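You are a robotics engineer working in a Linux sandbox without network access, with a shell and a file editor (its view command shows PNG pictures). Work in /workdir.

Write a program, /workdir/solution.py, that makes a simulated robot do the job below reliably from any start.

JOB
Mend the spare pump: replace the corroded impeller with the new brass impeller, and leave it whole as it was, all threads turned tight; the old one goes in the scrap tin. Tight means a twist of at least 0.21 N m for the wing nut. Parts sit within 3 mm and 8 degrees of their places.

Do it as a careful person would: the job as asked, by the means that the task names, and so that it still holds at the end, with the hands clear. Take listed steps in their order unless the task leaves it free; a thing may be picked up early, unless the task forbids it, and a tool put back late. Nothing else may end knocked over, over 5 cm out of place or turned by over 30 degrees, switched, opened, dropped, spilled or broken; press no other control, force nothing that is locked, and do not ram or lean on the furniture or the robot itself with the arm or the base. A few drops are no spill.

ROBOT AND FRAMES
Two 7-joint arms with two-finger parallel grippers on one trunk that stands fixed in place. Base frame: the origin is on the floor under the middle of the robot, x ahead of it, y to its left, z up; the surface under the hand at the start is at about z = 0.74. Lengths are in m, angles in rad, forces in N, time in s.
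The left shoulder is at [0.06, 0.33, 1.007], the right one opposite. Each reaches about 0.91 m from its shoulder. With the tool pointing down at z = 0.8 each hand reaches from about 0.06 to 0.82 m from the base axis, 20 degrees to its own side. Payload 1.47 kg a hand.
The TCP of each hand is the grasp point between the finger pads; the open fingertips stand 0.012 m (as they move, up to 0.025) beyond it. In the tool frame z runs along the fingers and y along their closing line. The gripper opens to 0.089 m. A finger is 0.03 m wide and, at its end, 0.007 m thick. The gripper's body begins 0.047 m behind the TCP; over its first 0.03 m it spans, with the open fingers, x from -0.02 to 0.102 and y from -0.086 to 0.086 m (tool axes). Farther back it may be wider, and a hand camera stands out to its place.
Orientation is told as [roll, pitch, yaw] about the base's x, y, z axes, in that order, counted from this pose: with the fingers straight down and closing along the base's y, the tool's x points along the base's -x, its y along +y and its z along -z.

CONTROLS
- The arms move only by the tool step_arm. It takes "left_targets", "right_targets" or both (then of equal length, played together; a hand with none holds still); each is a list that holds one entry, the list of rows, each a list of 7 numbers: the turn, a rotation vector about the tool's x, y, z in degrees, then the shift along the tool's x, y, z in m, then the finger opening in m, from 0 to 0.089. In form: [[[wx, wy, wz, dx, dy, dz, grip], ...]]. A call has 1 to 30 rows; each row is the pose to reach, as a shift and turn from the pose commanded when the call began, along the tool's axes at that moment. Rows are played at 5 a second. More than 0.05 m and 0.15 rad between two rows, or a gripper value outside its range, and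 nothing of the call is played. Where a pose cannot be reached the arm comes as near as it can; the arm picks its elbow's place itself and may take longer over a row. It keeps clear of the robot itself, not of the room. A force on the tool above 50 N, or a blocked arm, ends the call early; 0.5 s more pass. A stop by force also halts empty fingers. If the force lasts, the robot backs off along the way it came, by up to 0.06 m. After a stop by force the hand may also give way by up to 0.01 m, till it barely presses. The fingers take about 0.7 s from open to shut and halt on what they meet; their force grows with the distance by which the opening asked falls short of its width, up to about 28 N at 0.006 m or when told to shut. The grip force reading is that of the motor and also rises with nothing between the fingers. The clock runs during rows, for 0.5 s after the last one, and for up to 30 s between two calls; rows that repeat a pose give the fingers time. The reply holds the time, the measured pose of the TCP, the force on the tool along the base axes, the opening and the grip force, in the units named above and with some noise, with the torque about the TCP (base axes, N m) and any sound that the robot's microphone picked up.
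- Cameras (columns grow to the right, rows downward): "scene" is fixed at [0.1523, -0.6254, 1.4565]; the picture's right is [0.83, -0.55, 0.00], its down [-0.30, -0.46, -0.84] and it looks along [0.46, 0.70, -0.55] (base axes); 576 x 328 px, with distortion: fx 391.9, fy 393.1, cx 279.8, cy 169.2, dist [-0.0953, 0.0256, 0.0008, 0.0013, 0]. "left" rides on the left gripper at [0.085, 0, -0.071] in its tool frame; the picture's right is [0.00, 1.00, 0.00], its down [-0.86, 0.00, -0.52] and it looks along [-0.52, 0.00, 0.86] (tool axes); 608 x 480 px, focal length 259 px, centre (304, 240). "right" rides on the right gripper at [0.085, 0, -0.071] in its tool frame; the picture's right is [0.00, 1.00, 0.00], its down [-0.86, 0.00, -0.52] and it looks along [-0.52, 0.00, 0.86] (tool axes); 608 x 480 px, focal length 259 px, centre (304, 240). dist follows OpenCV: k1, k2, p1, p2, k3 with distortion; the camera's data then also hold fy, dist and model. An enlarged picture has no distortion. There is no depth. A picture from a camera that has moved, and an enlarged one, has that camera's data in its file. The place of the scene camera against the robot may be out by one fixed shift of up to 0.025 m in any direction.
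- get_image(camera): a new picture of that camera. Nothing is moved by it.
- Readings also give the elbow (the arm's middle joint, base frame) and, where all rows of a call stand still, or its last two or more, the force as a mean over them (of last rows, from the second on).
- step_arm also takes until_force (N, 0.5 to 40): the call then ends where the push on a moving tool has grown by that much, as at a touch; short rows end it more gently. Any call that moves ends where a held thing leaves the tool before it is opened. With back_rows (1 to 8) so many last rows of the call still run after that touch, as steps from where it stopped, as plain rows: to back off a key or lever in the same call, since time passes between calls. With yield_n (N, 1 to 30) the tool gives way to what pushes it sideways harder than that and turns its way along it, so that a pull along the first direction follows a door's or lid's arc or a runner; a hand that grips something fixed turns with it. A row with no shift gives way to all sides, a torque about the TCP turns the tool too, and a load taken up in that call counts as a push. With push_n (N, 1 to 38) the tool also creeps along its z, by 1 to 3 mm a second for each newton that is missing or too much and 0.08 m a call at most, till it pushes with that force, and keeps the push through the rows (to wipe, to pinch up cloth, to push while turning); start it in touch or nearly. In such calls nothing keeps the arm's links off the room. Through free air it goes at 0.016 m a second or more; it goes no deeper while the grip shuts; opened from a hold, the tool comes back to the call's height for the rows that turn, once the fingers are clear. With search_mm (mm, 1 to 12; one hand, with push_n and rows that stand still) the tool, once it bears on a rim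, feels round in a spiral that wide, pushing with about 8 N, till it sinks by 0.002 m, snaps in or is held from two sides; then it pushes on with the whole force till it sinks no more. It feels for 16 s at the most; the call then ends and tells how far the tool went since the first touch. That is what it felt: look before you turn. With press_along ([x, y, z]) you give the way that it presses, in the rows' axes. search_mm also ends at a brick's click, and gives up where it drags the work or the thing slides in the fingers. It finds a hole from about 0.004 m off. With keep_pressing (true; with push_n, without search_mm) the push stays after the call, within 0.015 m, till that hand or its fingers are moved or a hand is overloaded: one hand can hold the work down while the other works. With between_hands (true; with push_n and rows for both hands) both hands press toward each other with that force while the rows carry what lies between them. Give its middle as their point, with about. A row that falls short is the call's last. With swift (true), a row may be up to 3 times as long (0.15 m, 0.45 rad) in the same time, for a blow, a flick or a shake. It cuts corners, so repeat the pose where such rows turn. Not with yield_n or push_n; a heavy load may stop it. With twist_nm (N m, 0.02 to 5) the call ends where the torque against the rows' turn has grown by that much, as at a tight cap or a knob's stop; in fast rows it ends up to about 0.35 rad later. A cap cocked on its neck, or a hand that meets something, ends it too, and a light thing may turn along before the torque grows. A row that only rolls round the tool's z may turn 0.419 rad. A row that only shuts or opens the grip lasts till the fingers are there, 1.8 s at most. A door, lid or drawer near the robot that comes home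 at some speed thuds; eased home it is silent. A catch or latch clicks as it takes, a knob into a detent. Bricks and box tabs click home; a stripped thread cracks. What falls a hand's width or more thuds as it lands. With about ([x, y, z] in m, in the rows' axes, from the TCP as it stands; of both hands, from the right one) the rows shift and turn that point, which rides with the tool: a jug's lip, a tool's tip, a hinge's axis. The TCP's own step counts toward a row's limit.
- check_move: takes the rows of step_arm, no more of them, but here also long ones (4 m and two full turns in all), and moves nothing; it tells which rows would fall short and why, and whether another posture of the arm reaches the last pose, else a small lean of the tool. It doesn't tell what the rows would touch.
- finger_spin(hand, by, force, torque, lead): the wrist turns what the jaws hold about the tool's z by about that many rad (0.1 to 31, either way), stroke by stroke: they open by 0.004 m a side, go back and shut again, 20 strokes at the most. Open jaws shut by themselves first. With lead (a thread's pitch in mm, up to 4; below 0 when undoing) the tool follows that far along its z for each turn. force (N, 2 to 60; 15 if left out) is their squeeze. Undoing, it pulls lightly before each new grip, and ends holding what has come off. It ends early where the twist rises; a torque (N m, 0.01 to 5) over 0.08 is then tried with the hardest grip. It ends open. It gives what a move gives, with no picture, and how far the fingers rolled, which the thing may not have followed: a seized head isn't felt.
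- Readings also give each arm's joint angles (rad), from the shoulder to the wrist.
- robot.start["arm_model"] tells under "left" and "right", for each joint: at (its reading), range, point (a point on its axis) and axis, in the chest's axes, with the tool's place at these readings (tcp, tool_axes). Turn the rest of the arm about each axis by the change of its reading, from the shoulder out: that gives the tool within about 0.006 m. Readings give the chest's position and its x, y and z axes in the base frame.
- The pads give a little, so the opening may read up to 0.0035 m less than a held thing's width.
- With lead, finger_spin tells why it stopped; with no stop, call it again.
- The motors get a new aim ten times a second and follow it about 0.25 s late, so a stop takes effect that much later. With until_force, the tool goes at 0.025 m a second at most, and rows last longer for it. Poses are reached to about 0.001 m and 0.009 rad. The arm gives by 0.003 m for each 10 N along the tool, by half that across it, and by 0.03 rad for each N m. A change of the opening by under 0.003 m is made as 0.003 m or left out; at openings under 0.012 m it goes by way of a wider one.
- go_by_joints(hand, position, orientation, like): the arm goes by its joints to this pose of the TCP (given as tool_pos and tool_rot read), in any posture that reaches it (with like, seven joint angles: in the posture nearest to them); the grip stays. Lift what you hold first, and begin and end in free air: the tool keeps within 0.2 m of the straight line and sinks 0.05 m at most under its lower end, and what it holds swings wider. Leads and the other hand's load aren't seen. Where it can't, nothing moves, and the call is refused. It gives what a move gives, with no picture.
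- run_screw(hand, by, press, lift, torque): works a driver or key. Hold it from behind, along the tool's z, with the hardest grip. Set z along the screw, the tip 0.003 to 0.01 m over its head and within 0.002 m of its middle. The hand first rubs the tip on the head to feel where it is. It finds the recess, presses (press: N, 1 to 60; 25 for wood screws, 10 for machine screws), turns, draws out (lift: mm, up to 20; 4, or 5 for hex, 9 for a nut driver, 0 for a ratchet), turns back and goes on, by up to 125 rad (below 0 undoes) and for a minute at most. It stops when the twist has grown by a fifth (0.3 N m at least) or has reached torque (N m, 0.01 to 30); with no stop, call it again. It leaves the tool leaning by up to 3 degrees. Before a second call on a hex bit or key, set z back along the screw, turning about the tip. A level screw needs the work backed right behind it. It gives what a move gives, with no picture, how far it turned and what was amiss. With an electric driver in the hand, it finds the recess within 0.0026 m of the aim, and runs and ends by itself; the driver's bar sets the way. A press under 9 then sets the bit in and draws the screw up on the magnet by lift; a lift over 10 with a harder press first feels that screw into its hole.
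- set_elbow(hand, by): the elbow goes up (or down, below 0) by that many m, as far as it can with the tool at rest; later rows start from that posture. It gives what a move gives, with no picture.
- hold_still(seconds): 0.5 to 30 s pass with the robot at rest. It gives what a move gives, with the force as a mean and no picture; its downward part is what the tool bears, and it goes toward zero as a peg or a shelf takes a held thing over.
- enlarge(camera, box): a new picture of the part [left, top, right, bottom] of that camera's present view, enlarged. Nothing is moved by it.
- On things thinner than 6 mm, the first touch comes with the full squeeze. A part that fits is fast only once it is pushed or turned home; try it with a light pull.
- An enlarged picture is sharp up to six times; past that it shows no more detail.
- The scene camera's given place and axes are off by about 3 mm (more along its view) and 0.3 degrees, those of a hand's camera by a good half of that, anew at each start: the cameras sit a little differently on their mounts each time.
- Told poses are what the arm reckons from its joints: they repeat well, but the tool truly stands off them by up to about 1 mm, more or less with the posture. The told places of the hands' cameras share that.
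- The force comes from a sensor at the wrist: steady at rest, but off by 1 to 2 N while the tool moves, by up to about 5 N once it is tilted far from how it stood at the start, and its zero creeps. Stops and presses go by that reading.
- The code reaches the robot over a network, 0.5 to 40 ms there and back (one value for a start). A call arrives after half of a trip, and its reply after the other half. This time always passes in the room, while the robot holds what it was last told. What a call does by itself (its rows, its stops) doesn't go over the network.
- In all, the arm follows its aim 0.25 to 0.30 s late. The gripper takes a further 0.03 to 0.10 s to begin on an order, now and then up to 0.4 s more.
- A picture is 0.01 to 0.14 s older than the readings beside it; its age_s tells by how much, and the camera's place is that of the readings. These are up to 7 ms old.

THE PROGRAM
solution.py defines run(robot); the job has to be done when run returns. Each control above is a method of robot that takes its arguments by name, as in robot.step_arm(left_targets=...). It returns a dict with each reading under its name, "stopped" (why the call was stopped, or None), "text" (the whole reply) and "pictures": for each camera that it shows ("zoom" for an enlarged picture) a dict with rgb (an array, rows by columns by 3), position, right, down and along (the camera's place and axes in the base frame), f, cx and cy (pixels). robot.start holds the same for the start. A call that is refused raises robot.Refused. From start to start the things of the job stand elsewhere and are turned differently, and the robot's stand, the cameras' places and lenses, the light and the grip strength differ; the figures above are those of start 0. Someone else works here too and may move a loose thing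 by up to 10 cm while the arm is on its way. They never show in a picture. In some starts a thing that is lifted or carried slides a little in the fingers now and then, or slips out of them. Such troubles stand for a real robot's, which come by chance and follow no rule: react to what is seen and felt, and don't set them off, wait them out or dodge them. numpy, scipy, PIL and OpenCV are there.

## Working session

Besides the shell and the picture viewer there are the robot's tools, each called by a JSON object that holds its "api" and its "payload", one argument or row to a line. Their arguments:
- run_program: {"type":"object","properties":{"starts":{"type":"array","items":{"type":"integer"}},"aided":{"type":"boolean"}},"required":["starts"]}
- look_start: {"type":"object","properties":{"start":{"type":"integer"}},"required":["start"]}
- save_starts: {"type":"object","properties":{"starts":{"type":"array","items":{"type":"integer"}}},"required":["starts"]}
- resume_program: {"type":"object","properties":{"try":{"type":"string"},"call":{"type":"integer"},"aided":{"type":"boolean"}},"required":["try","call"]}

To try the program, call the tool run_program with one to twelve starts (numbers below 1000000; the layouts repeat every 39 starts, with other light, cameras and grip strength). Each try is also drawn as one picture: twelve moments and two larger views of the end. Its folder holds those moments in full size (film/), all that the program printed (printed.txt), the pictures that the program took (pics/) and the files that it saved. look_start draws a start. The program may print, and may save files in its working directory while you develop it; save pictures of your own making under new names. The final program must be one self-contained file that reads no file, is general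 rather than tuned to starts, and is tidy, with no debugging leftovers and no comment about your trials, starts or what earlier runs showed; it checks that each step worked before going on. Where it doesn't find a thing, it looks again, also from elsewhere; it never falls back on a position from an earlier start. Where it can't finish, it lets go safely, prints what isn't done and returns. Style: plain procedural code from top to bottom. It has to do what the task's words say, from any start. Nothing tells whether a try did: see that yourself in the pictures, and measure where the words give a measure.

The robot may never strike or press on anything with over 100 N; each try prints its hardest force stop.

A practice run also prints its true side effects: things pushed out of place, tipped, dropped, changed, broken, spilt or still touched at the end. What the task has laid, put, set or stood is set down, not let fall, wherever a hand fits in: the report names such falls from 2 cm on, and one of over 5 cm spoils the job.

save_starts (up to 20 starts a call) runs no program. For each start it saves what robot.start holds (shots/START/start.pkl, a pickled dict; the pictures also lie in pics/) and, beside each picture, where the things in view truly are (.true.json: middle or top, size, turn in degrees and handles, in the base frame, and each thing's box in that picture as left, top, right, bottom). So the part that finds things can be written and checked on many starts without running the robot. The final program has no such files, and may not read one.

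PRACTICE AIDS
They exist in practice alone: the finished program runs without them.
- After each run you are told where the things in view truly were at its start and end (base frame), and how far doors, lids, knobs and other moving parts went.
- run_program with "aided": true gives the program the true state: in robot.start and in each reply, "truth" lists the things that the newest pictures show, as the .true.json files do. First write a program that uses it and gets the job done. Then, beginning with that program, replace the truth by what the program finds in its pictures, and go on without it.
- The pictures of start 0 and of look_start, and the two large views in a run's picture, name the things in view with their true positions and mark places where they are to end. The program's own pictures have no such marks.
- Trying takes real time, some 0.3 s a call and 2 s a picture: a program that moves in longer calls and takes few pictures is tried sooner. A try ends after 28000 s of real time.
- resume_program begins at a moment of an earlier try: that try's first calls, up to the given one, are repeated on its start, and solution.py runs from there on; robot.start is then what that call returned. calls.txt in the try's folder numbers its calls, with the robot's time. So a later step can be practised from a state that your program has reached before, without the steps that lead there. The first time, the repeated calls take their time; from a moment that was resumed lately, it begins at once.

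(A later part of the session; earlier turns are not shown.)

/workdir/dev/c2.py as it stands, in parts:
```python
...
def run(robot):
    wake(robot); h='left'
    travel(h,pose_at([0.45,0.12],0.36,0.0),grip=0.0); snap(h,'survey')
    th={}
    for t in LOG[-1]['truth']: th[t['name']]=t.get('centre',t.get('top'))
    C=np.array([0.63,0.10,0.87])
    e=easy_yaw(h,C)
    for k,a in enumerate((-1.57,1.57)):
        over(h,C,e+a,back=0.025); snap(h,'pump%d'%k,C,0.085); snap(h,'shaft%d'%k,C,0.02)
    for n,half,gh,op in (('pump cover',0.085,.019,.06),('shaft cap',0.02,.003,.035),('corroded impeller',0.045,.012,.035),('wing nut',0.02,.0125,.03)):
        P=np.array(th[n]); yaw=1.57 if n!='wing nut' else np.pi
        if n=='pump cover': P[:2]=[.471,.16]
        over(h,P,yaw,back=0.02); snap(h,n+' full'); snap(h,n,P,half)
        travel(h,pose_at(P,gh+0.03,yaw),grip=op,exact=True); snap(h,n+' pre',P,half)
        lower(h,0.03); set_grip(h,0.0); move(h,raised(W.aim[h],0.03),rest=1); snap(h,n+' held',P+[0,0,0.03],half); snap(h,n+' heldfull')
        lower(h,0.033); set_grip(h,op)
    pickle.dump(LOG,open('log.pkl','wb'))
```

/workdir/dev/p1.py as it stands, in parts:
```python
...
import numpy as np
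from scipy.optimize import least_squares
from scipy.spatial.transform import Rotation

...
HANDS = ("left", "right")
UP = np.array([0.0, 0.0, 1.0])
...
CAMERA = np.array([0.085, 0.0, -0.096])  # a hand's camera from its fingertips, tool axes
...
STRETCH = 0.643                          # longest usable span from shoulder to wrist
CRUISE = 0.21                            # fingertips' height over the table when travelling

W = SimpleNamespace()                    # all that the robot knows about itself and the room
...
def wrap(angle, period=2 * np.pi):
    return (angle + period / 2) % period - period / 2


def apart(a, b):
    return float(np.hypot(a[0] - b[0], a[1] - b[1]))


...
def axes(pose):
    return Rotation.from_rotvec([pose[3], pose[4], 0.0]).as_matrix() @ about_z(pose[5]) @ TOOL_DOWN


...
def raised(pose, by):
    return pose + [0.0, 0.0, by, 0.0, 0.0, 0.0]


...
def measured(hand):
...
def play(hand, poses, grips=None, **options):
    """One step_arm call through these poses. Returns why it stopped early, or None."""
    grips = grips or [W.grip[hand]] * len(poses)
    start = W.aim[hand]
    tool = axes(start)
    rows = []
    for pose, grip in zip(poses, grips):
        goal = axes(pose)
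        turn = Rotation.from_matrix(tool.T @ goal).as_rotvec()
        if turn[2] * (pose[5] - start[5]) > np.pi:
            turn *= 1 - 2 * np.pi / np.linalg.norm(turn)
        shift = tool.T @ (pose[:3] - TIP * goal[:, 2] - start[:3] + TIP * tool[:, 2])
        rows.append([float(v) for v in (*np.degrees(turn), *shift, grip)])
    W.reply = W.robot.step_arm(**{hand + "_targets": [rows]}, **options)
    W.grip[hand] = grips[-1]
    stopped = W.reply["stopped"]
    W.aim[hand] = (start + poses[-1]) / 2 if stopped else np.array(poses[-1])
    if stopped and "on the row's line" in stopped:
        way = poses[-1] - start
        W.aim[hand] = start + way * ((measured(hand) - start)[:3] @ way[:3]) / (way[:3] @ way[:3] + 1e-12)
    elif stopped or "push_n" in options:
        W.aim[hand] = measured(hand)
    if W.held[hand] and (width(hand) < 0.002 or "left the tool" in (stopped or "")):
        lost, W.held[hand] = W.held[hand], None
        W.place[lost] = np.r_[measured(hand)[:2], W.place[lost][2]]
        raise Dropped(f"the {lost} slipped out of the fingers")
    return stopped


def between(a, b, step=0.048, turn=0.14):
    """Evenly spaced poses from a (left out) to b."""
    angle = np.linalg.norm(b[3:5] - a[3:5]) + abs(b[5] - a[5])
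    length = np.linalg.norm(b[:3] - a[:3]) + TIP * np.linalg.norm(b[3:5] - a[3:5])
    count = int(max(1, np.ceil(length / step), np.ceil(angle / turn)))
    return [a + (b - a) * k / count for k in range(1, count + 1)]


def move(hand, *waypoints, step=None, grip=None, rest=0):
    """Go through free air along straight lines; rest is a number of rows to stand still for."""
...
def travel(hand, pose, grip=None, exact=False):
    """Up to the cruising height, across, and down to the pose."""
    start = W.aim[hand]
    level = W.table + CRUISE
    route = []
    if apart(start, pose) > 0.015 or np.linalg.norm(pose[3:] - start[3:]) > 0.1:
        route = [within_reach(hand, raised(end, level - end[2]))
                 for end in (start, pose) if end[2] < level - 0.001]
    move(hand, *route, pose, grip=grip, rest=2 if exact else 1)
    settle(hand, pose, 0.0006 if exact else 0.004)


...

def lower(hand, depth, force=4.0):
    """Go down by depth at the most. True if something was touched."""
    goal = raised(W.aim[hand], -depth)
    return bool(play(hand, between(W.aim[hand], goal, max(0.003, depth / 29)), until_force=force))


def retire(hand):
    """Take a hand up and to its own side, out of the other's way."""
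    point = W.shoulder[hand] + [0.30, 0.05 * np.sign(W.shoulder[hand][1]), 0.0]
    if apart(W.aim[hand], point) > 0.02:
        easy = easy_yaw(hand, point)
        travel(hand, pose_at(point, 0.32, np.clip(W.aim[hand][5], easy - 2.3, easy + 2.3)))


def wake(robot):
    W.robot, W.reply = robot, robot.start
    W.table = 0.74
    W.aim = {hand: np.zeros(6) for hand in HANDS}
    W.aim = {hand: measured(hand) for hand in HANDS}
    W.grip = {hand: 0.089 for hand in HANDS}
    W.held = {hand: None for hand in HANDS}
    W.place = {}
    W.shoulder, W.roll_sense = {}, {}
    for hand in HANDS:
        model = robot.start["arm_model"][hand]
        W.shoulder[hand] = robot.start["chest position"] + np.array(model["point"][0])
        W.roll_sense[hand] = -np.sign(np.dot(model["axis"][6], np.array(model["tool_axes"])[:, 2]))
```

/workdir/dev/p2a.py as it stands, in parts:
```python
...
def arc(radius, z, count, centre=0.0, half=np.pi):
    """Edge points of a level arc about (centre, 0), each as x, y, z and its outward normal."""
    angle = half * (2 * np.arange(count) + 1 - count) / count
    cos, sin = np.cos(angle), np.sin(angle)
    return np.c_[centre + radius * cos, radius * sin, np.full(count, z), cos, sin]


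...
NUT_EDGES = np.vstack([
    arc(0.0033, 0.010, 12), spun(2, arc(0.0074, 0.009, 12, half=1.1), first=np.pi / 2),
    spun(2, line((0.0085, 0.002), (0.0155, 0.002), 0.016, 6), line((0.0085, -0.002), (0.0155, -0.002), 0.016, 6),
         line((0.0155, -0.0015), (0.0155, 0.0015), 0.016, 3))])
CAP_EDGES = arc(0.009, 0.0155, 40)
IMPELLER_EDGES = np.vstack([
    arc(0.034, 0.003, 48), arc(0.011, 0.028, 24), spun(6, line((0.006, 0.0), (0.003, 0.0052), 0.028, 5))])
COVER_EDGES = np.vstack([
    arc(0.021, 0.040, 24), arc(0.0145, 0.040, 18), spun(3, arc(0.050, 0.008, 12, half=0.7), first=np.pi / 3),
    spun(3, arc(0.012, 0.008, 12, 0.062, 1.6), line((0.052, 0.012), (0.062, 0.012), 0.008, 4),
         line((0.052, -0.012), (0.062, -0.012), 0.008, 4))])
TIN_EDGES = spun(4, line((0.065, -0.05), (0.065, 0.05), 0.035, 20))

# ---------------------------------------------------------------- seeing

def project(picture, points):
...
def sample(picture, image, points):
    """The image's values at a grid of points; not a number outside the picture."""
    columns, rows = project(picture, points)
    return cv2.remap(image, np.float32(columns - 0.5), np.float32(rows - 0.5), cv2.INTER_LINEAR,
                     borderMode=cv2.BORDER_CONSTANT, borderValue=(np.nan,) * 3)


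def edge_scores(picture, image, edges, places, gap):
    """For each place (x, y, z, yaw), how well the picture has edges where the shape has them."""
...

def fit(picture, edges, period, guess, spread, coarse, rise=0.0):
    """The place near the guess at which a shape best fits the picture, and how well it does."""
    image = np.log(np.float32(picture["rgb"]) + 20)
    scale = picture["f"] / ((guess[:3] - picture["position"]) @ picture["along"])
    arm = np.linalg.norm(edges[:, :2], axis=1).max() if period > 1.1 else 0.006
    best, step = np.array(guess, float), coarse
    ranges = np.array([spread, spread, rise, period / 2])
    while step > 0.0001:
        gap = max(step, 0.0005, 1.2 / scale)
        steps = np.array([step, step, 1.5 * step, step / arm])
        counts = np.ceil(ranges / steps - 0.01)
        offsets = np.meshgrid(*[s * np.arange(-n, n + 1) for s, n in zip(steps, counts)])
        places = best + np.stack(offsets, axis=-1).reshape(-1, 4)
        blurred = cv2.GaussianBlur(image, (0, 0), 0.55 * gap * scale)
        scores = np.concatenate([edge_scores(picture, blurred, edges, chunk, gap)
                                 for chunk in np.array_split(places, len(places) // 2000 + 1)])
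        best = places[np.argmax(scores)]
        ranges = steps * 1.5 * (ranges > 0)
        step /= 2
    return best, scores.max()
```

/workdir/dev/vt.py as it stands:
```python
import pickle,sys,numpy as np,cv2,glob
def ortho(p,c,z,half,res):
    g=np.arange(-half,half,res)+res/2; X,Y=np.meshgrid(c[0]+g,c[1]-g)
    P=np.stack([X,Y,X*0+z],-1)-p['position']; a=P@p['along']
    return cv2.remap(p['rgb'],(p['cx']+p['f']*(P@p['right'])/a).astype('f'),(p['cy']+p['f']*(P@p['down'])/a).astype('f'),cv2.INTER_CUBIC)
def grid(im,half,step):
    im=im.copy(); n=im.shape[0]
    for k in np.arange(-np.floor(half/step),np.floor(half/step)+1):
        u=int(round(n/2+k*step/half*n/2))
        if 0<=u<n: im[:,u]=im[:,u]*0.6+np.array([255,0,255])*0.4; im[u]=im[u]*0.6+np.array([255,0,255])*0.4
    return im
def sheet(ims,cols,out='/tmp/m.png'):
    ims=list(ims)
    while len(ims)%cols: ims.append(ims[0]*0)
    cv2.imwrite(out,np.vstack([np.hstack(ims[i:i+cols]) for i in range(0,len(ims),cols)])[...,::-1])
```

```bash
cd /workdir; python3 - <<'E'
s=open('dev/p1.py').read()
s=s.replace("from scipy.optimize import least_squares\n","")
s=s.replace('''CRUISE = 0.21 ''','''ROLL = 2.3                               # usable turn of the wrist either side of its middle
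CRUISE = 0.21 ''')
s=s.replace('''    move(hand, *route, pose, grip=grip, rest=2 if exact else 1)
''','''    if grip is not None and start[2] < level - 0.001 and route:
        move(hand, route.pop(0))
    move(hand, *route, pose, grip=grip, rest=2 if exact else 1)
''')
s=s.replace('''def lower(hand, depth, force=4.0):
    """Go down by depth at the most. True if something was touched."""
    goal = raised(W.aim[hand], -depth)
    return bool(play(hand, between(W.aim[hand], goal, max(0.003, depth / 29)), until_force=force))
''','''def feel(hand, rise, force=4.0, step=0.002):
    """Go slowly up, or down below 0, by this much at the most. True if something resisted."""
    goal = raised(W.aim[hand], rise)
    return bool(play(hand, between(W.aim[hand], goal, max(step, abs(rise) / 29)), until_force=force))
''')
s=s.replace("easy - 2.3, easy + 2.3","easy - ROLL, easy + ROLL")
s=s.replace('''    W.place = {}
''','''    W.camera_shift = {hand: np.zeros(3) for hand in HANDS}
    W.place, W.clutter, W.done = {}, np.zeros((0, 3)), []
''')
s=s.replace('''        lost, W.held[hand] = W.held[hand], None
        W.place[lost] = np.r_[measured(hand)[:2], W.place[lost][2]]
''','''        lost, W.held[hand] = W.held[hand].name, None
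        W.place[lost] = np.r_[measured(hand)[:2], W.table, W.place[lost][3]]
''')
open('dev/p1.py','w').write(s)
s=open('dev/p2a.py').read()
a,b=s.split("# ---------------------------------------------------------------- seeing\n")
a=a.rstrip()+'''
PUMP_EDGES = np.vstack([arc(0.075, 0.150, 36), arc(0.090, 0.120, 36)])

# For each part: its edges, the turn after which it looks the same, its colour, its radius and
# height, how high over its foot the fingertips take it and how wide it is there.
NUT = SimpleNamespace(edges=NUT_EDGES, period=np.pi, colour="steel", radius=0.016, tall=0.019,
                      grip=0.013, width=0.004)
CAP = SimpleNamespace(edges=CAP_EDGES, period=0.0, colour="dark", radius=0.009, tall=0.016,
                      grip=0.003, width=0.018)
BRASS = SimpleNamespace(edges=IMPELLER_EDGES, period=np.pi / 3, colour="brass", radius=0.034, tall=0.028,
                        grip=0.012, width=0.022)
CORRODED = SimpleNamespace(**{**vars(BRASS), "colour": "green"})
COVER = SimpleNamespace(edges=COVER_EDGES, period=2 * np.pi / 3, colour="blue", radius=0.074, tall=0.040,
                        grip=0.019, width=0.042)
TIN = SimpleNamespace(edges=TIN_EDGES, period=np.pi / 2, colour="red", radius=0.085, tall=0.035)
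NUTS = ("first wing nut", "second wing nut", "third wing nut")
PARTS = {**dict.fromkeys(NUTS, NUT), "shaft cap": CAP, "brass impeller": BRASS, "corroded impeller": CORRODED,
         "cover": COVER, "scrap tin": TIN, "pump": SimpleNamespace(edges=PUMP_EDGES)}

# Heights of the parts' feet over the table when they are in place, and of the studs' tips.
IMPELLER_SEAT, COVER_SEAT, NUT_SEAT, CAP_SEAT, TIN_FLOOR = 0.112, 0.126, 0.134, 0.140, 0.004
STUD_TIP, STUD_CIRCLE = 0.146, 0.062


'''
b=b.replace('''def fit(picture, edges, period, guess, spread, coarse, rise=0.0):
    """The place near the guess at which a shape best fits the picture, and how well it does."""''','''def fit(picture, part, guess, spread, rise=0.0):
    """The place near the guess at which a part best fits the picture, and how well it does."""''')
b=b.replace('''    arm = np.linalg.norm(edges[:, :2], axis=1).max() if period > 1.1 else 0.006
    best, step = np.array(guess, float), coarse
    ranges = np.array([spread, spread, rise, period / 2])''','''    best, step = np.array(guess, float), min(0.003, part.radius / 8)
    ranges = np.array([spread, spread, rise, part.period / 2])''')
b=b.replace("step / arm]","step / part.radius]").replace("edge_scores(picture, blurred, edges,","edge_scores(picture, blurred, part.edges,")
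b=b.replace('''        ranges = steps * 1.5 * (ranges > 0)
''','''        ranges = np.where(ranges > 0, np.maximum(1.5 * steps, [0, 0, 0, 0]), 0)
''')
open('dev/p2.py','w').write(a+"# ---------------------------------------------------------------- seeing\n"+b)
E
cat > /tmp/a.py <<'E'
import sys,time; sys.path.insert(0,'dev')
from vt import *
exec(open('dev/p1.py').read()+open('dev/p2.py').read())
np.set_printoptions(suppress=True,precision=1,linewidth=150)
rng=np.random.default_rng(0)
for s in (2,6,7,11,12,14,18,20,23,31,32,37):
    L=pickle.load(open(f'runs/013_start{s}/log.pkl','rb'))
    d={e['tag']:e for e in L}
    th={t['name']:t for e in L for t in e['truth'] if 'centre' in t}
    n='brass impeller'; e=d[n]; C=np.array(th[n]['centre'][:2]); out=[]
    for k in range(4):
        g=np.r_[C+rng.uniform(-.01,.01,2),.74,rng.uniform(0,1)]
        b,sc=fit(e['pic'],BRASS,g,.012); out.append('y%.1f s%.2f'%(np.degrees(wrap(b[3]-np.radians(th[n]['yaw']+90),np.pi/3)),sc))
    print(s,out)
E
python3 /tmp/a.py
```

```text
2 ['y-8.2 s0.37', 'y-0.6 s0.44', 'y-5.6 s0.41', 'y8.8 s0.38']
6 ['y-1.9 s0.45', 'y-4.1 s0.42', 'y-0.4 s0.46', 'y-0.3 s0.46']
7 ['y-26.9 s0.31', 'y27.7 s0.32', 'y0.7 s0.45', 'y0.7 s0.45']
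11 ['y-2.5 s0.42', 'y4.8 s0.40', 'y-9.5 s0.38', 'y4.6 s0.40']
12 ['y-6.6 s0.37', 'y11.4 s0.37', 'y-2.5 s0.44', 'y-0.7 s0.45']
14 ['y1.0 s0.44', 'y16.2 s0.35', 'y-11.1 s0.38', 'y-15.2 s0.35']
18 ['y-1.7 s0.43', 'y-6.2 s0.40', 'y2.0 s0.41', 'y1.4 s0.42']
20 ['y27.1 s0.33', 'y-19.9 s0.34', 'y0.1 s0.46', 'y0.2 s0.46']
23 ['y2.2 s0.41', 'y-1.0 s0.42', 'y-11.4 s0.34', 'y11.5 s0.33']
31 ['y0.6 s0.44', 'y-2.1 s0.45', 'y-23.4 s0.33', 'y-1.8 s0.46']
32 ['y10.7 s0.34', 'y-0.5 s0.41', 'y-8.2 s0.34', 'y-0.6 s0.41']
37 ['y9.7 s0.35', 'y-20.2 s0.31', 'y2.1 s0.39', 'y-3.8 s0.39']
```

```bash
cd /workdir; python3 - <<'E'
s=open('dev/p2.py').read()
s=s[:s.index("def fit(")]+'''def fit(picture, part, guess, spread, rise=0.0):
    """The place near the guess at which a part best fits the picture, and how well it does."""
    image = np.log(np.float32(picture["rgb"]) + 20)
    scale = picture["f"] / ((guess[:3] - picture["position"]) @ picture["along"])
    best, step = np.array(guess, float), min(0.003, part.radius / 8)
    ranges = np.array([spread, spread, rise, part.period / 2])
    while step > 0.0001:
        gap = max(step, 0.0005, 1.2 / scale)
        blurred = cv2.GaussianBlur(image, (0, 0), 0.55 * gap * scale)
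        steps = np.array([step, step, 1.5 * step, step / part.radius])
        for reach in (ranges, [0.0, 0.0, 0.0, part.period / 2]):
            offsets = np.meshgrid(*[s * np.arange(-n, n + 1) for s, n in zip(steps, np.ceil(reach / steps))])
            places = best + np.stack(offsets, axis=-1).reshape(-1, 4)
            scores = np.concatenate([edge_scores(picture, blurred, part.edges, chunk, gap)
                                     for chunk in np.array_split(places, len(places) // 2000 + 1)])
            best = places[np.argmax(scores)]
        ranges = np.where(ranges > 0, 1.49 * steps, 0.0)
        step /= 2
    best[3] = guess[3] + wrap(best[3] - guess[3], part.period or 1.0)
    return best, scores.max()


def look(hand, point=None, radius=0.0):
    """A picture from a hand's camera; with a point, enlarged round it (None if it is out of view)."""
    if point is None:
        picture = W.robot.get_image(camera=hand)["pictures"][hand]
    else:
        view = W.view[hand]
        pose = measured(hand)
        offset = axes(pose).T @ (point[:3] - pose[:3]) - CAMERA
        depth = offset @ [-0.52, 0.0, 0.854]
        centre = view.centre + view.f * np.array([offset[1], offset @ [-0.854, 0.0, -0.52]]) / max(depth, 0.01)
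        if np.any(centre < 10) or np.any(centre > view.size - 10):
            return None
        half = view.size * np.clip(1.2 * radius * view.f / depth / view.size[1], 1 / 12, 1 / 2)
        centre = np.clip(centre, half, view.size - half)
        box = [int(v) for v in (*(centre - half), *(centre + half))]
        picture = W.robot.enlarge(camera=hand, box=box)["pictures"]["zoom"]
    return {**picture, "position": picture["position"] + axes(measured(hand)) @ W.camera_shift[hand]}


def colour_mask(picture, colour):
    """Where the picture has a colour, judged against the table's wood."""
    red, green, blue = np.log(np.float32(cv2.GaussianBlur(picture["rgb"], (0, 0), 0.7)) + 10).transpose(2, 0, 1)
    tones = np.dstack([red - green, green - blue, green])
    wood = (tones[..., 1] > 0.15) & (np.abs(tones[..., 0]) < 0.3) & (green > 4.2)
    warm, yellow, light = (tones - np.median(tones[wood], axis=0)).transpose(2, 0, 1)
    grey = (np.abs(warm + 0.07) < 0.2) & (yellow < -0.22) & (yellow > -0.75)
    return np.float32({
        "wood": (np.abs(warm - 0.02) < 0.14) & (np.abs(yellow) < 0.22) & (light > -0.65),
        "brass": (warm + yellow > 0.27) & (yellow > 0.08),
        "red": (warm > 0.33) & (yellow < -0.15),
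        "blue": (warm < -0.3) & (yellow < -0.7),
        "green": (warm < -0.22) & (yellow > -0.6),
        "dark": grey & (light < -0.7),
        "steel": grey & (light > -0.9),
    }[colour])


def table_map(picture, colour, height):
    """A colour's mask as it lies on a level plane over the table; 0 where it isn't in view."""
    mask = colour_mask(picture, colour)
    return np.nan_to_num(sample(picture, mask, GRID + (W.table + height) * UP))


def disc_mean(image, radius):
    size = 2 * int(radius / CELL) + 1
    disc = np.float32(cv2.getStructuringElement(cv2.MORPH_ELLIPSE, (size, size)))
    return cv2.filter2D(image, -1, disc / disc.sum())


def patches(picture, part, foot):
    """Places where a patch of the part's colour and size shows, the clearest first."""
    mask = table_map(picture, part.colour, foot + part.tall / 3)
    clearness = 1.4 * (disc_mean(mask, 0.7 * part.radius) - disc_mean(mask, 1.6 * part.radius))
    places = []
    while len(places) < 8 and clearness.max() > 0.15:
        point = GRID[np.unravel_index(np.argmax(clearness), clearness.shape)]
        places.append(np.array([point[0], point[1], W.table + foot, 0.0]))
        clearness[np.linalg.norm(GRID - point, axis=-1) < 0.015 + part.radius] = 0
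    return places
'''
s=s.replace('''STUD_TIP, STUD_CIRCLE = 0.146, 0.062
''','''STUD_TIP, STUD_CIRCLE = 0.146, 0.062

# The part of the table that the arms can work on, as a grid.
CELL = 0.002
GRID = np.dstack(np.meshgrid(np.arange(0.22, 0.96, CELL), np.arange(-0.5, 0.7, CELL), [0.0]))
''')
open('dev/p2.py','w').write(s)
s=open('dev/p1.py').read()
s=s.replace('''    W.shoulder, W.roll_sense = {}, {}
    for hand in HANDS:
''','''    W.shoulder, W.roll_sense, W.view = {}, {}, {}
    for hand in HANDS:
        picture = robot.start["pictures"][hand]
        W.view[hand] = SimpleNamespace(f=picture["f"], centre=np.array([picture["cx"], picture["cy"]]),
                                       size=np.array(picture["rgb"].shape[1::-1]))
''')
open('dev/p1.py','w').write(s)
E
python3 /tmp/a.py; cat > /tmp/b.py <<'E'
import sys,time; sys.path.insert(0,'dev')
from vt import *
exec(open('dev/p1.py').read()+open('dev/p2.py').read())
W.table=.74
print(GRID.shape)
def test(p,n,part,foot,C):
    P=patches(p,part,foot); d=[apart(q,C) for q in P]
    return '%s %d/%d %.0f'%(n[:5],np.argmin(d) if d else -1,len(d),min(d+[9])*1000)
for s in (2,6,7,11,12,14,18,20,23,31,32,37):
    L=pickle.load(open(f'runs/013_start{s}/log.pkl','rb'))
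    th={t['name']:t for e in L for t in e['truth'] if 'centre' in t}
    d={e['tag']:e for e in L}; t0=time.time()
    print(s,[test(d[t]['pic'],n,p,f,th[n]['centre']) for t,n,p,f in (('survey','brass impeller',BRASS,0),('brass impeller full','brass impeller',BRASS,0),('survey','scrap tin',TIN,0),('survey','shaft cap',COVER,.126))],th['spare pump leaflet']['centre'],th['spare pump leaflet']['yaw'],'%.1f'%(time.time()-t0))
L=pickle.load(open(f'runs/014_start5/log.pkl','rb')); d={e['tag']:e for e in L}
for t in ('survey','shaft cap full','pump cover full'):
    print([test(d[t]['pic'],n,p,0,C) for n,p,C in (('cover',COVER,(.471,.16)),('cap',CAP,(.559,.23)),('old',CORRODED,(.459,.021)),('nut',NUT,(.48,.3)),('nut',NUT,(.53,.3)),('nut',NUT,(.58,.3)))])
for n,p,C in (('pump cover',COVER,(.471,.16)),('shaft cap',CAP,(.559,.23)),('corroded impeller',CORRODED,(.459,.021)),('wing nut',NUT,(.58,.3))):
    for t,z in (('',0),(' pre',0),(' held',.03)):
        b,sc=fit(d[n+t]['pic'],p,np.r_[C,.74+z,0],.012); print(n+t,np.round(b,4),round(sc,2))
E
python3 /tmp/b.py
```

```text
2 ['y-0.6 s0.44', 'y-0.6 s0.44', 'y1.3 s0.44', 'y-0.6 s0.44']
6 ['y-1.9 s0.45', 'y-0.3 s0.46', 'y-0.4 s0.46', 'y-0.3 s0.46']
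7 ['y0.5 s0.45', 'y0.6 s0.45', 'y0.7 s0.45', 'y0.7 s0.45']
11 ['y-2.5 s0.42', 'y-2.5 s0.43', 'y-2.6 s0.43', 'y-2.6 s0.42']
12 ['y-1.2 s0.45', 'y-0.6 s0.46', 'y-0.9 s0.46', 'y-0.7 s0.45']
14 ['y1.0 s0.44', 'y3.6 s0.44', 'y1.2 s0.44', 'y0.9 s0.44']
18 ['y-1.7 s0.43', 'y1.4 s0.43', 'y-1.5 s0.43', 'y-1.8 s0.43']
20 ['y1.2 s0.46', 'y0.0 s0.46', 'y0.1 s0.46', 'y0.2 s0.46']
23 ['y0.7 s0.42', 'y-1.0 s0.42', 'y-1.0 s0.42', 'y-1.1 s0.42']
31 ['y-1.9 s0.46', 'y-1.9 s0.46', 'y-1.9 s0.46', 'y-1.8 s0.46']
32 ['y-0.7 s0.41', 'y-0.5 s0.41', 'y-0.9 s0.41', 'y-0.6 s0.41']
37 ['y-0.7 s0.41', 'y0.4 s0.41', 'y-0.7 s0.41', 'y0.3 s0.41']
(600, 370, 3)
2 ['brass 0/1 11', 'brass 0/1 13', 'scrap 0/1 14', 'shaft 0/4 9'] [0.879, 0.555, 0.873] -100.0 0.2
6 ['brass 0/1 8', 'brass 0/1 10', 'scrap 0/1 25', 'shaft 0/2 66'] [0.921, 0.289, 0.873] -96.0 0.2
7 ['brass 0/1 11', 'brass 0/2 9', 'scrap 0/1 17', 'shaft 0/3 36'] [0.89, 0.364, 0.873] -107.0 0.2
11 ['brass 0/1 13', 'brass 0/1 11', 'scrap 0/1 15', 'shaft 0/4 41'] [0.929, 0.48, 0.873] -91.0 0.2
12 ['brass 0/1 12', 'brass 0/1 9', 'scrap 0/1 25', 'shaft 0/5 8'] [0.857, 0.61, 0.873] -102.0 0.2
14 ['brass 0/1 16', 'brass 0/1 8', 'scrap 0/1 15', 'shaft 0/3 36'] [0.91, 0.416, 0.873] -87.0 0.2
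18 ['brass 0/1 17', 'brass 0/1 6', 'scrap 0/2 11', 'shaft 0/4 8'] [0.861, 0.438, 0.873] -98.0 0.2
20 ['brass 0/1 15', 'brass 0/1 9', 'scrap 0/1 47', 'shaft 0/4 8'] [0.838, 0.346, 0.873] -86.0 0.2
23 ['brass -1/0 9000', 'brass 0/2 14', 'scrap 0/1 12', 'shaft 0/3 38'] [0.854, 0.552, 0.873] -78.0 0.2
31 ['brass 0/1 15', 'brass 0/1 9', 'scrap 0/1 9', 'shaft 0/4 66'] [0.868, 0.42, 0.873] -80.0 0.2
32 ['brass 0/1 16', 'brass 0/2 10', 'scrap 0/1 14', 'shaft 0/3 38'] [0.909, 0.449, 0.873] -104.0 0.2
37 ['brass -1/0 9000', 'brass 0/2 7', 'scrap 0/1 18', 'shaft 0/4 14'] [0.841, 0.56, 0.873] -103.0 0.2
['cover 0/5 2', 'cap 0/8 3', 'old 0/2 10', 'nut 1/8 231', 'nut 1/8 207', 'nut 1/8 193']
['cover 2/3 25', 'cap 0/8 2', 'old -1/0 9000', 'nut 7/8 2', 'nut 5/8 2', 'nut 4/8 4']
['cover 0/4 2', 'cap 0/8 1', 'old -1/0 9000', 'nut 0/8 255', 'nut 6/8 252', 'nut 6/8 205']
pump cover [ 0.4714  0.1598  0.74   -1.0414] 0.5
pump cover pre [0.4719 0.1604 0.74   1.0414] 0.44
pump cover held [ 0.4712  0.1613  0.77   -1.0465] 0.35
shaft cap [0.5589 0.2301 0.74   0.    ] 0.56
shaft cap pre [0.5598 0.2314 0.74   0.    ] 0.49
shaft cap held [0.5604 0.2324 0.77   0.    ] 0.39
corroded impeller [ 0.4596  0.021   0.74   -0.0165] 0.51
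corroded impeller pre [0.4601 0.0212 0.74   0.0165] 0.37
corroded impeller held [0.4598 0.0219 0.77   0.0055] 0.34
wing nut [ 0.5791  0.3     0.74   -0.0156] 0.4
wing nut pre [0.5791 0.3004 0.74   0.0156] 0.44
wing nut held [ 0.5795  0.3133  0.77   -0.1328] 0.15
```

```bash
cd /workdir; python3 - <<'E'
s=open('dev/p2.py').read()
s=s[:s.index("def patches(")]+'''def patches(picture, part, foot):
    """Places where a patch of the part's colour and size shows, the clearest first."""
    mask = table_map(picture, part.colour, foot + part.tall / 3)
    clearness = 1.3 * disc_mean(mask, 0.8 * part.radius) - 1.8 * disc_mean(mask, 1.7 * part.radius)
    places = []
    while len(places) < 12 and clearness.max() > 0.08:
        peak = point = GRID[np.unravel_index(np.argmax(clearness), clearness.shape)]
        for _ in range(2):
            near = np.linalg.norm(GRID - point, axis=-1) < 1.1 * part.radius
            point = np.average(GRID[near], axis=0, weights=mask[near] + 1e-6)
        places.append(np.array([point[0], point[1], W.table + foot, 0.0]))
        clearness[np.linalg.norm(GRID - peak, axis=-1) < 0.01 + part.radius] = 0
    return places


def note_clutter(picture):
    """Take large pale things, such as the leaflet, for obstacles that rise steeply from their edges."""
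    pale = disc_mean(table_map(picture, "steel", 0.0) + table_map(picture, "blue", 0.0), 0.012) > 0.6
    pale &= disc_mean(table_map(picture, "steel", 0.0), 0.05) > 0.3
    depth = CELL * cv2.distanceTransform(np.uint8(pale), cv2.DIST_L2, 3)
    tops = (GRID + (W.table + np.minimum(3 * depth, 0.28))[..., None] * UP)[::8, ::8]
    W.clutter = tops[depth[::8, ::8] > 0.01]
'''
open('dev/p2.py','w').write(s)
E
python3 /tmp/b.py | head -16; cat > /tmp/c.py <<'E'
import sys,time; sys.path.insert(0,'dev')
from vt import *
exec(open('dev/p1.py').read()+open('dev/p2.py').read())
W.table=.74; ims=[]
for s in (2,6,7,11,12,14,18,20,23,31,32,37):
    p=pickle.load(open(f'runs/013_start{s}/log.pkl','rb'))[0]['pic']
    im=np.nan_to_num(sample(p,np.float32(p['rgb']),GRID+[0,0,.74])).astype('uint8'); note_clutter(p)
    w=table_map(p,'wood',0)>0.5; im[w]=im[w]*0.5+np.array([0,100,0])
    for x,y,z in W.clutter: cv2.circle(im,(int((x-.22)/CELL),int((y+.5)/CELL)),1+int((z-.74)*10),(255,0,255),-1)
    ims.append(cv2.resize(im[::-1],None,fx=.8,fy=.8))
sheet(ims,6)
E
python3 /tmp/c.py
```

```text
(600, 370, 3)
2 ['brass 0/1 5', 'brass 0/1 3', 'scrap 0/1 3', 'shaft 0/3 22'] [0.879, 0.555, 0.873] -100.0 0.3
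6 ['brass 0/1 2', 'brass 0/1 3', 'scrap 0/1 16', 'shaft 0/2 57'] [0.921, 0.289, 0.873] -96.0 0.2
7 ['brass 0/1 8', 'brass 0/2 2', 'scrap 0/1 9', 'shaft 0/3 33'] [0.89, 0.364, 0.873] -107.0 0.3
11 ['brass 0/1 7', 'brass 0/1 2', 'scrap 0/1 7', 'shaft 0/3 27'] [0.929, 0.48, 0.873] -91.0 0.3
12 ['brass 0/1 7', 'brass 0/1 2', 'scrap 0/1 16', 'shaft 0/4 23'] [0.857, 0.61, 0.873] -102.0 0.3
14 ['brass 0/1 9', 'brass 0/1 2', 'scrap 0/1 14', 'shaft 0/3 35'] [0.91, 0.416, 0.873] -87.0 0.3
18 ['brass 0/1 8', 'brass 0/1 2', 'scrap 0/1 11', 'shaft 0/3 21'] [0.861, 0.438, 0.873] -98.0 0.3
20 ['brass 0/1 9', 'brass 0/1 2', 'scrap 0/1 46', 'shaft 0/4 19'] [0.838, 0.346, 0.873] -86.0 0.3
23 ['brass -1/0 9000', 'brass 0/1 4', 'scrap 0/1 10', 'shaft 0/3 32'] [0.854, 0.552, 0.873] -78.0 0.3
31 ['brass 0/1 5', 'brass 0/1 1', 'scrap 0/1 18', 'shaft 0/5 56'] [0.868, 0.42, 0.873] -80.0 0.3
32 ['brass 0/1 9', 'brass 0/2 1', 'scrap 0/1 6', 'shaft 0/3 35'] [0.909, 0.449, 0.873] -104.0 0.3
37 ['brass -1/0 9000', 'brass 0/2 2', 'scrap 0/1 8', 'shaft 0/4 28'] [0.841, 0.56, 0.873] -103.0 0.3
['cover 0/5 3', 'cap 0/12 3', 'old 0/2 2', 'nut 1/12 234', 'nut 1/12 210', 'nut 1/12 197']
['cover 2/3 43', 'cap 0/12 0', 'old -1/0 9000', 'nut 6/12 1', 'nut 3/12 1', 'nut 4/12 1']
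['cover 0/4 5', 'cap 0/12 1', 'old -1/0 9000', 'nut 2/12 103', 'nut 2/12 53', 'nut 2/12 3']
```

View /tmp/m.png

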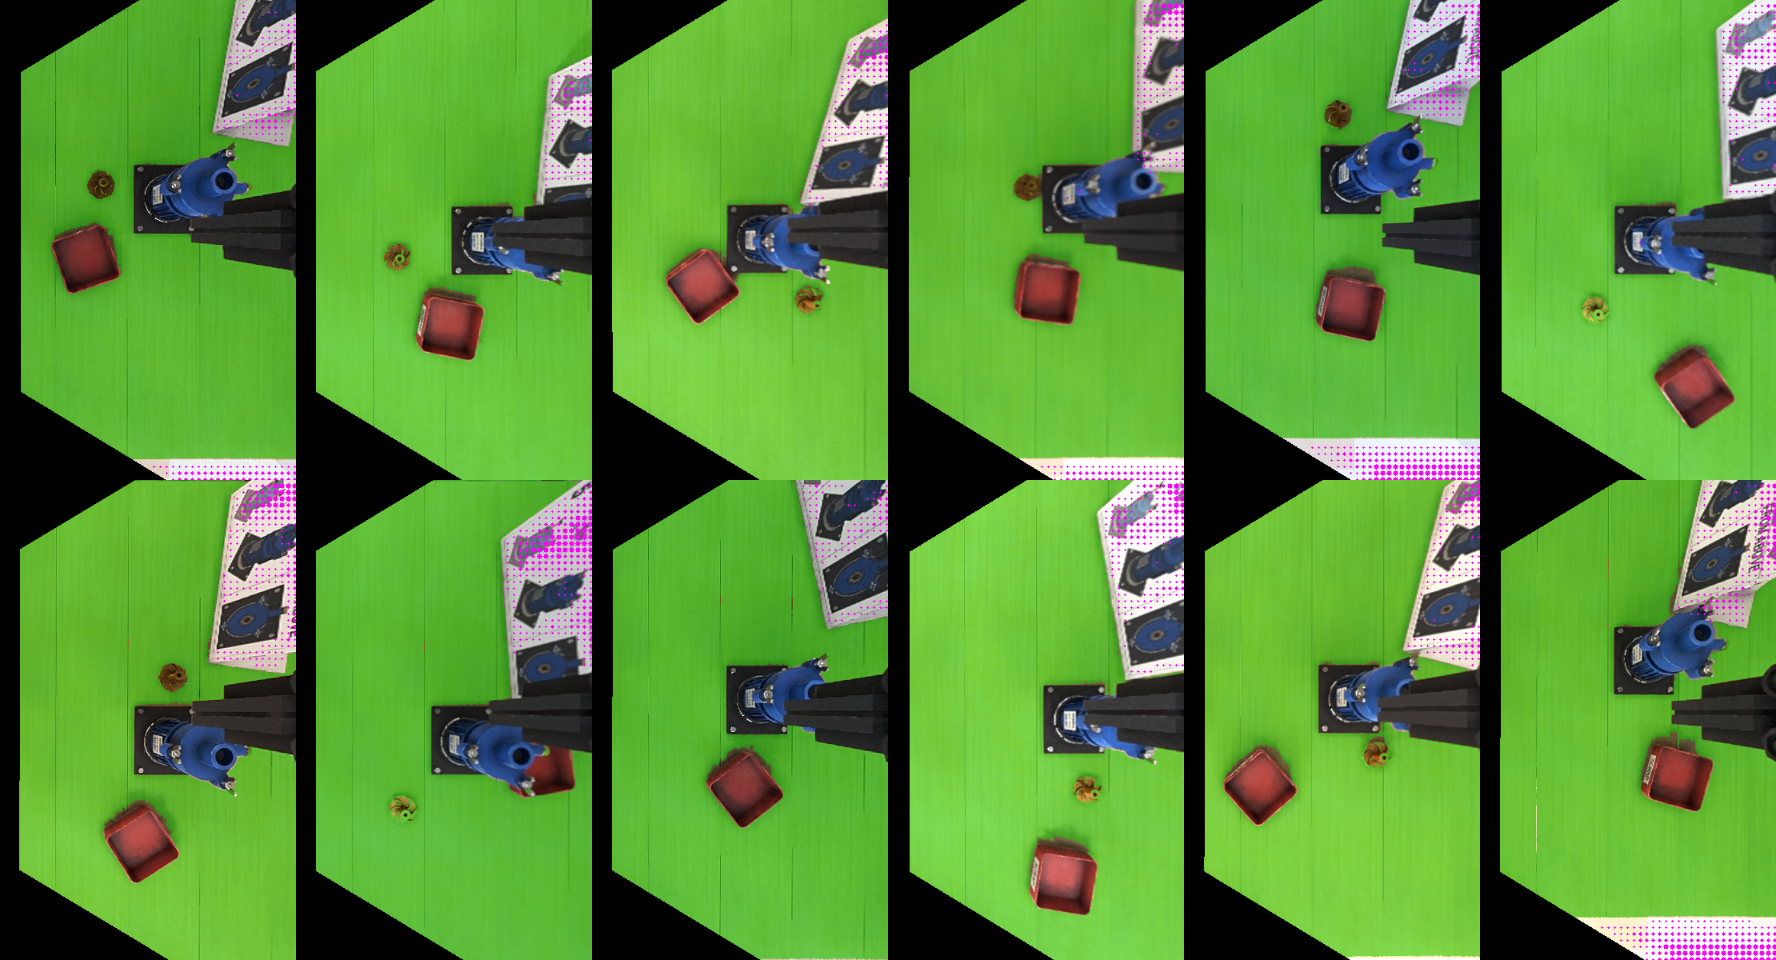

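```bash
cd /workdir; python3 - <<'E'
s=open('dev/p2.py').read()
s=s[:s.index("def note_clutter(")]+'''def note_clutter(picture):
    """Take large pale things, such as the leaflet, for obstacles that rise steeply from their edges."""
    pale = np.uint8(disc_mean(table_map(picture, "white", 0.0), 0.002) > 0.7)
    filled = np.zeros_like(pale)
    for outline in cv2.findContours(pale, cv2.RETR_EXTERNAL, cv2.CHAIN_APPROX_SIMPLE)[0]:
        if cv2.contourArea(outline) * CELL ** 2 > 0.002:
            cv2.fillConvexPoly(filled, cv2.convexHull(outline), 1)
    depth = CELL * cv2.distanceTransform(filled, cv2.DIST_L2, 3)[::7, ::7]
    tops = GRID[::7, ::7] + (W.table + np.minimum(3 * depth, 0.28))[..., None] * UP
    W.clutter = tops[(depth > 0) & (depth < 0.12)]
'''
s=s.replace('''        "steel": grey & (light > -0.9),
''','''        "steel": grey & (light > -0.9),
        "white": grey & (light > -0.45),
''')
open('dev/p2.py','w').write(s)
E
python3 /tmp/c.py; python3 -c "
import cv2; i=cv2.imread('/tmp/m.png'); cv2.imwrite('/tmp/m.png',cv2.resize(i,None,fx=.7,fy=.7,interpolation=cv2.INTER_AREA))"
```

```text
(no output)
```

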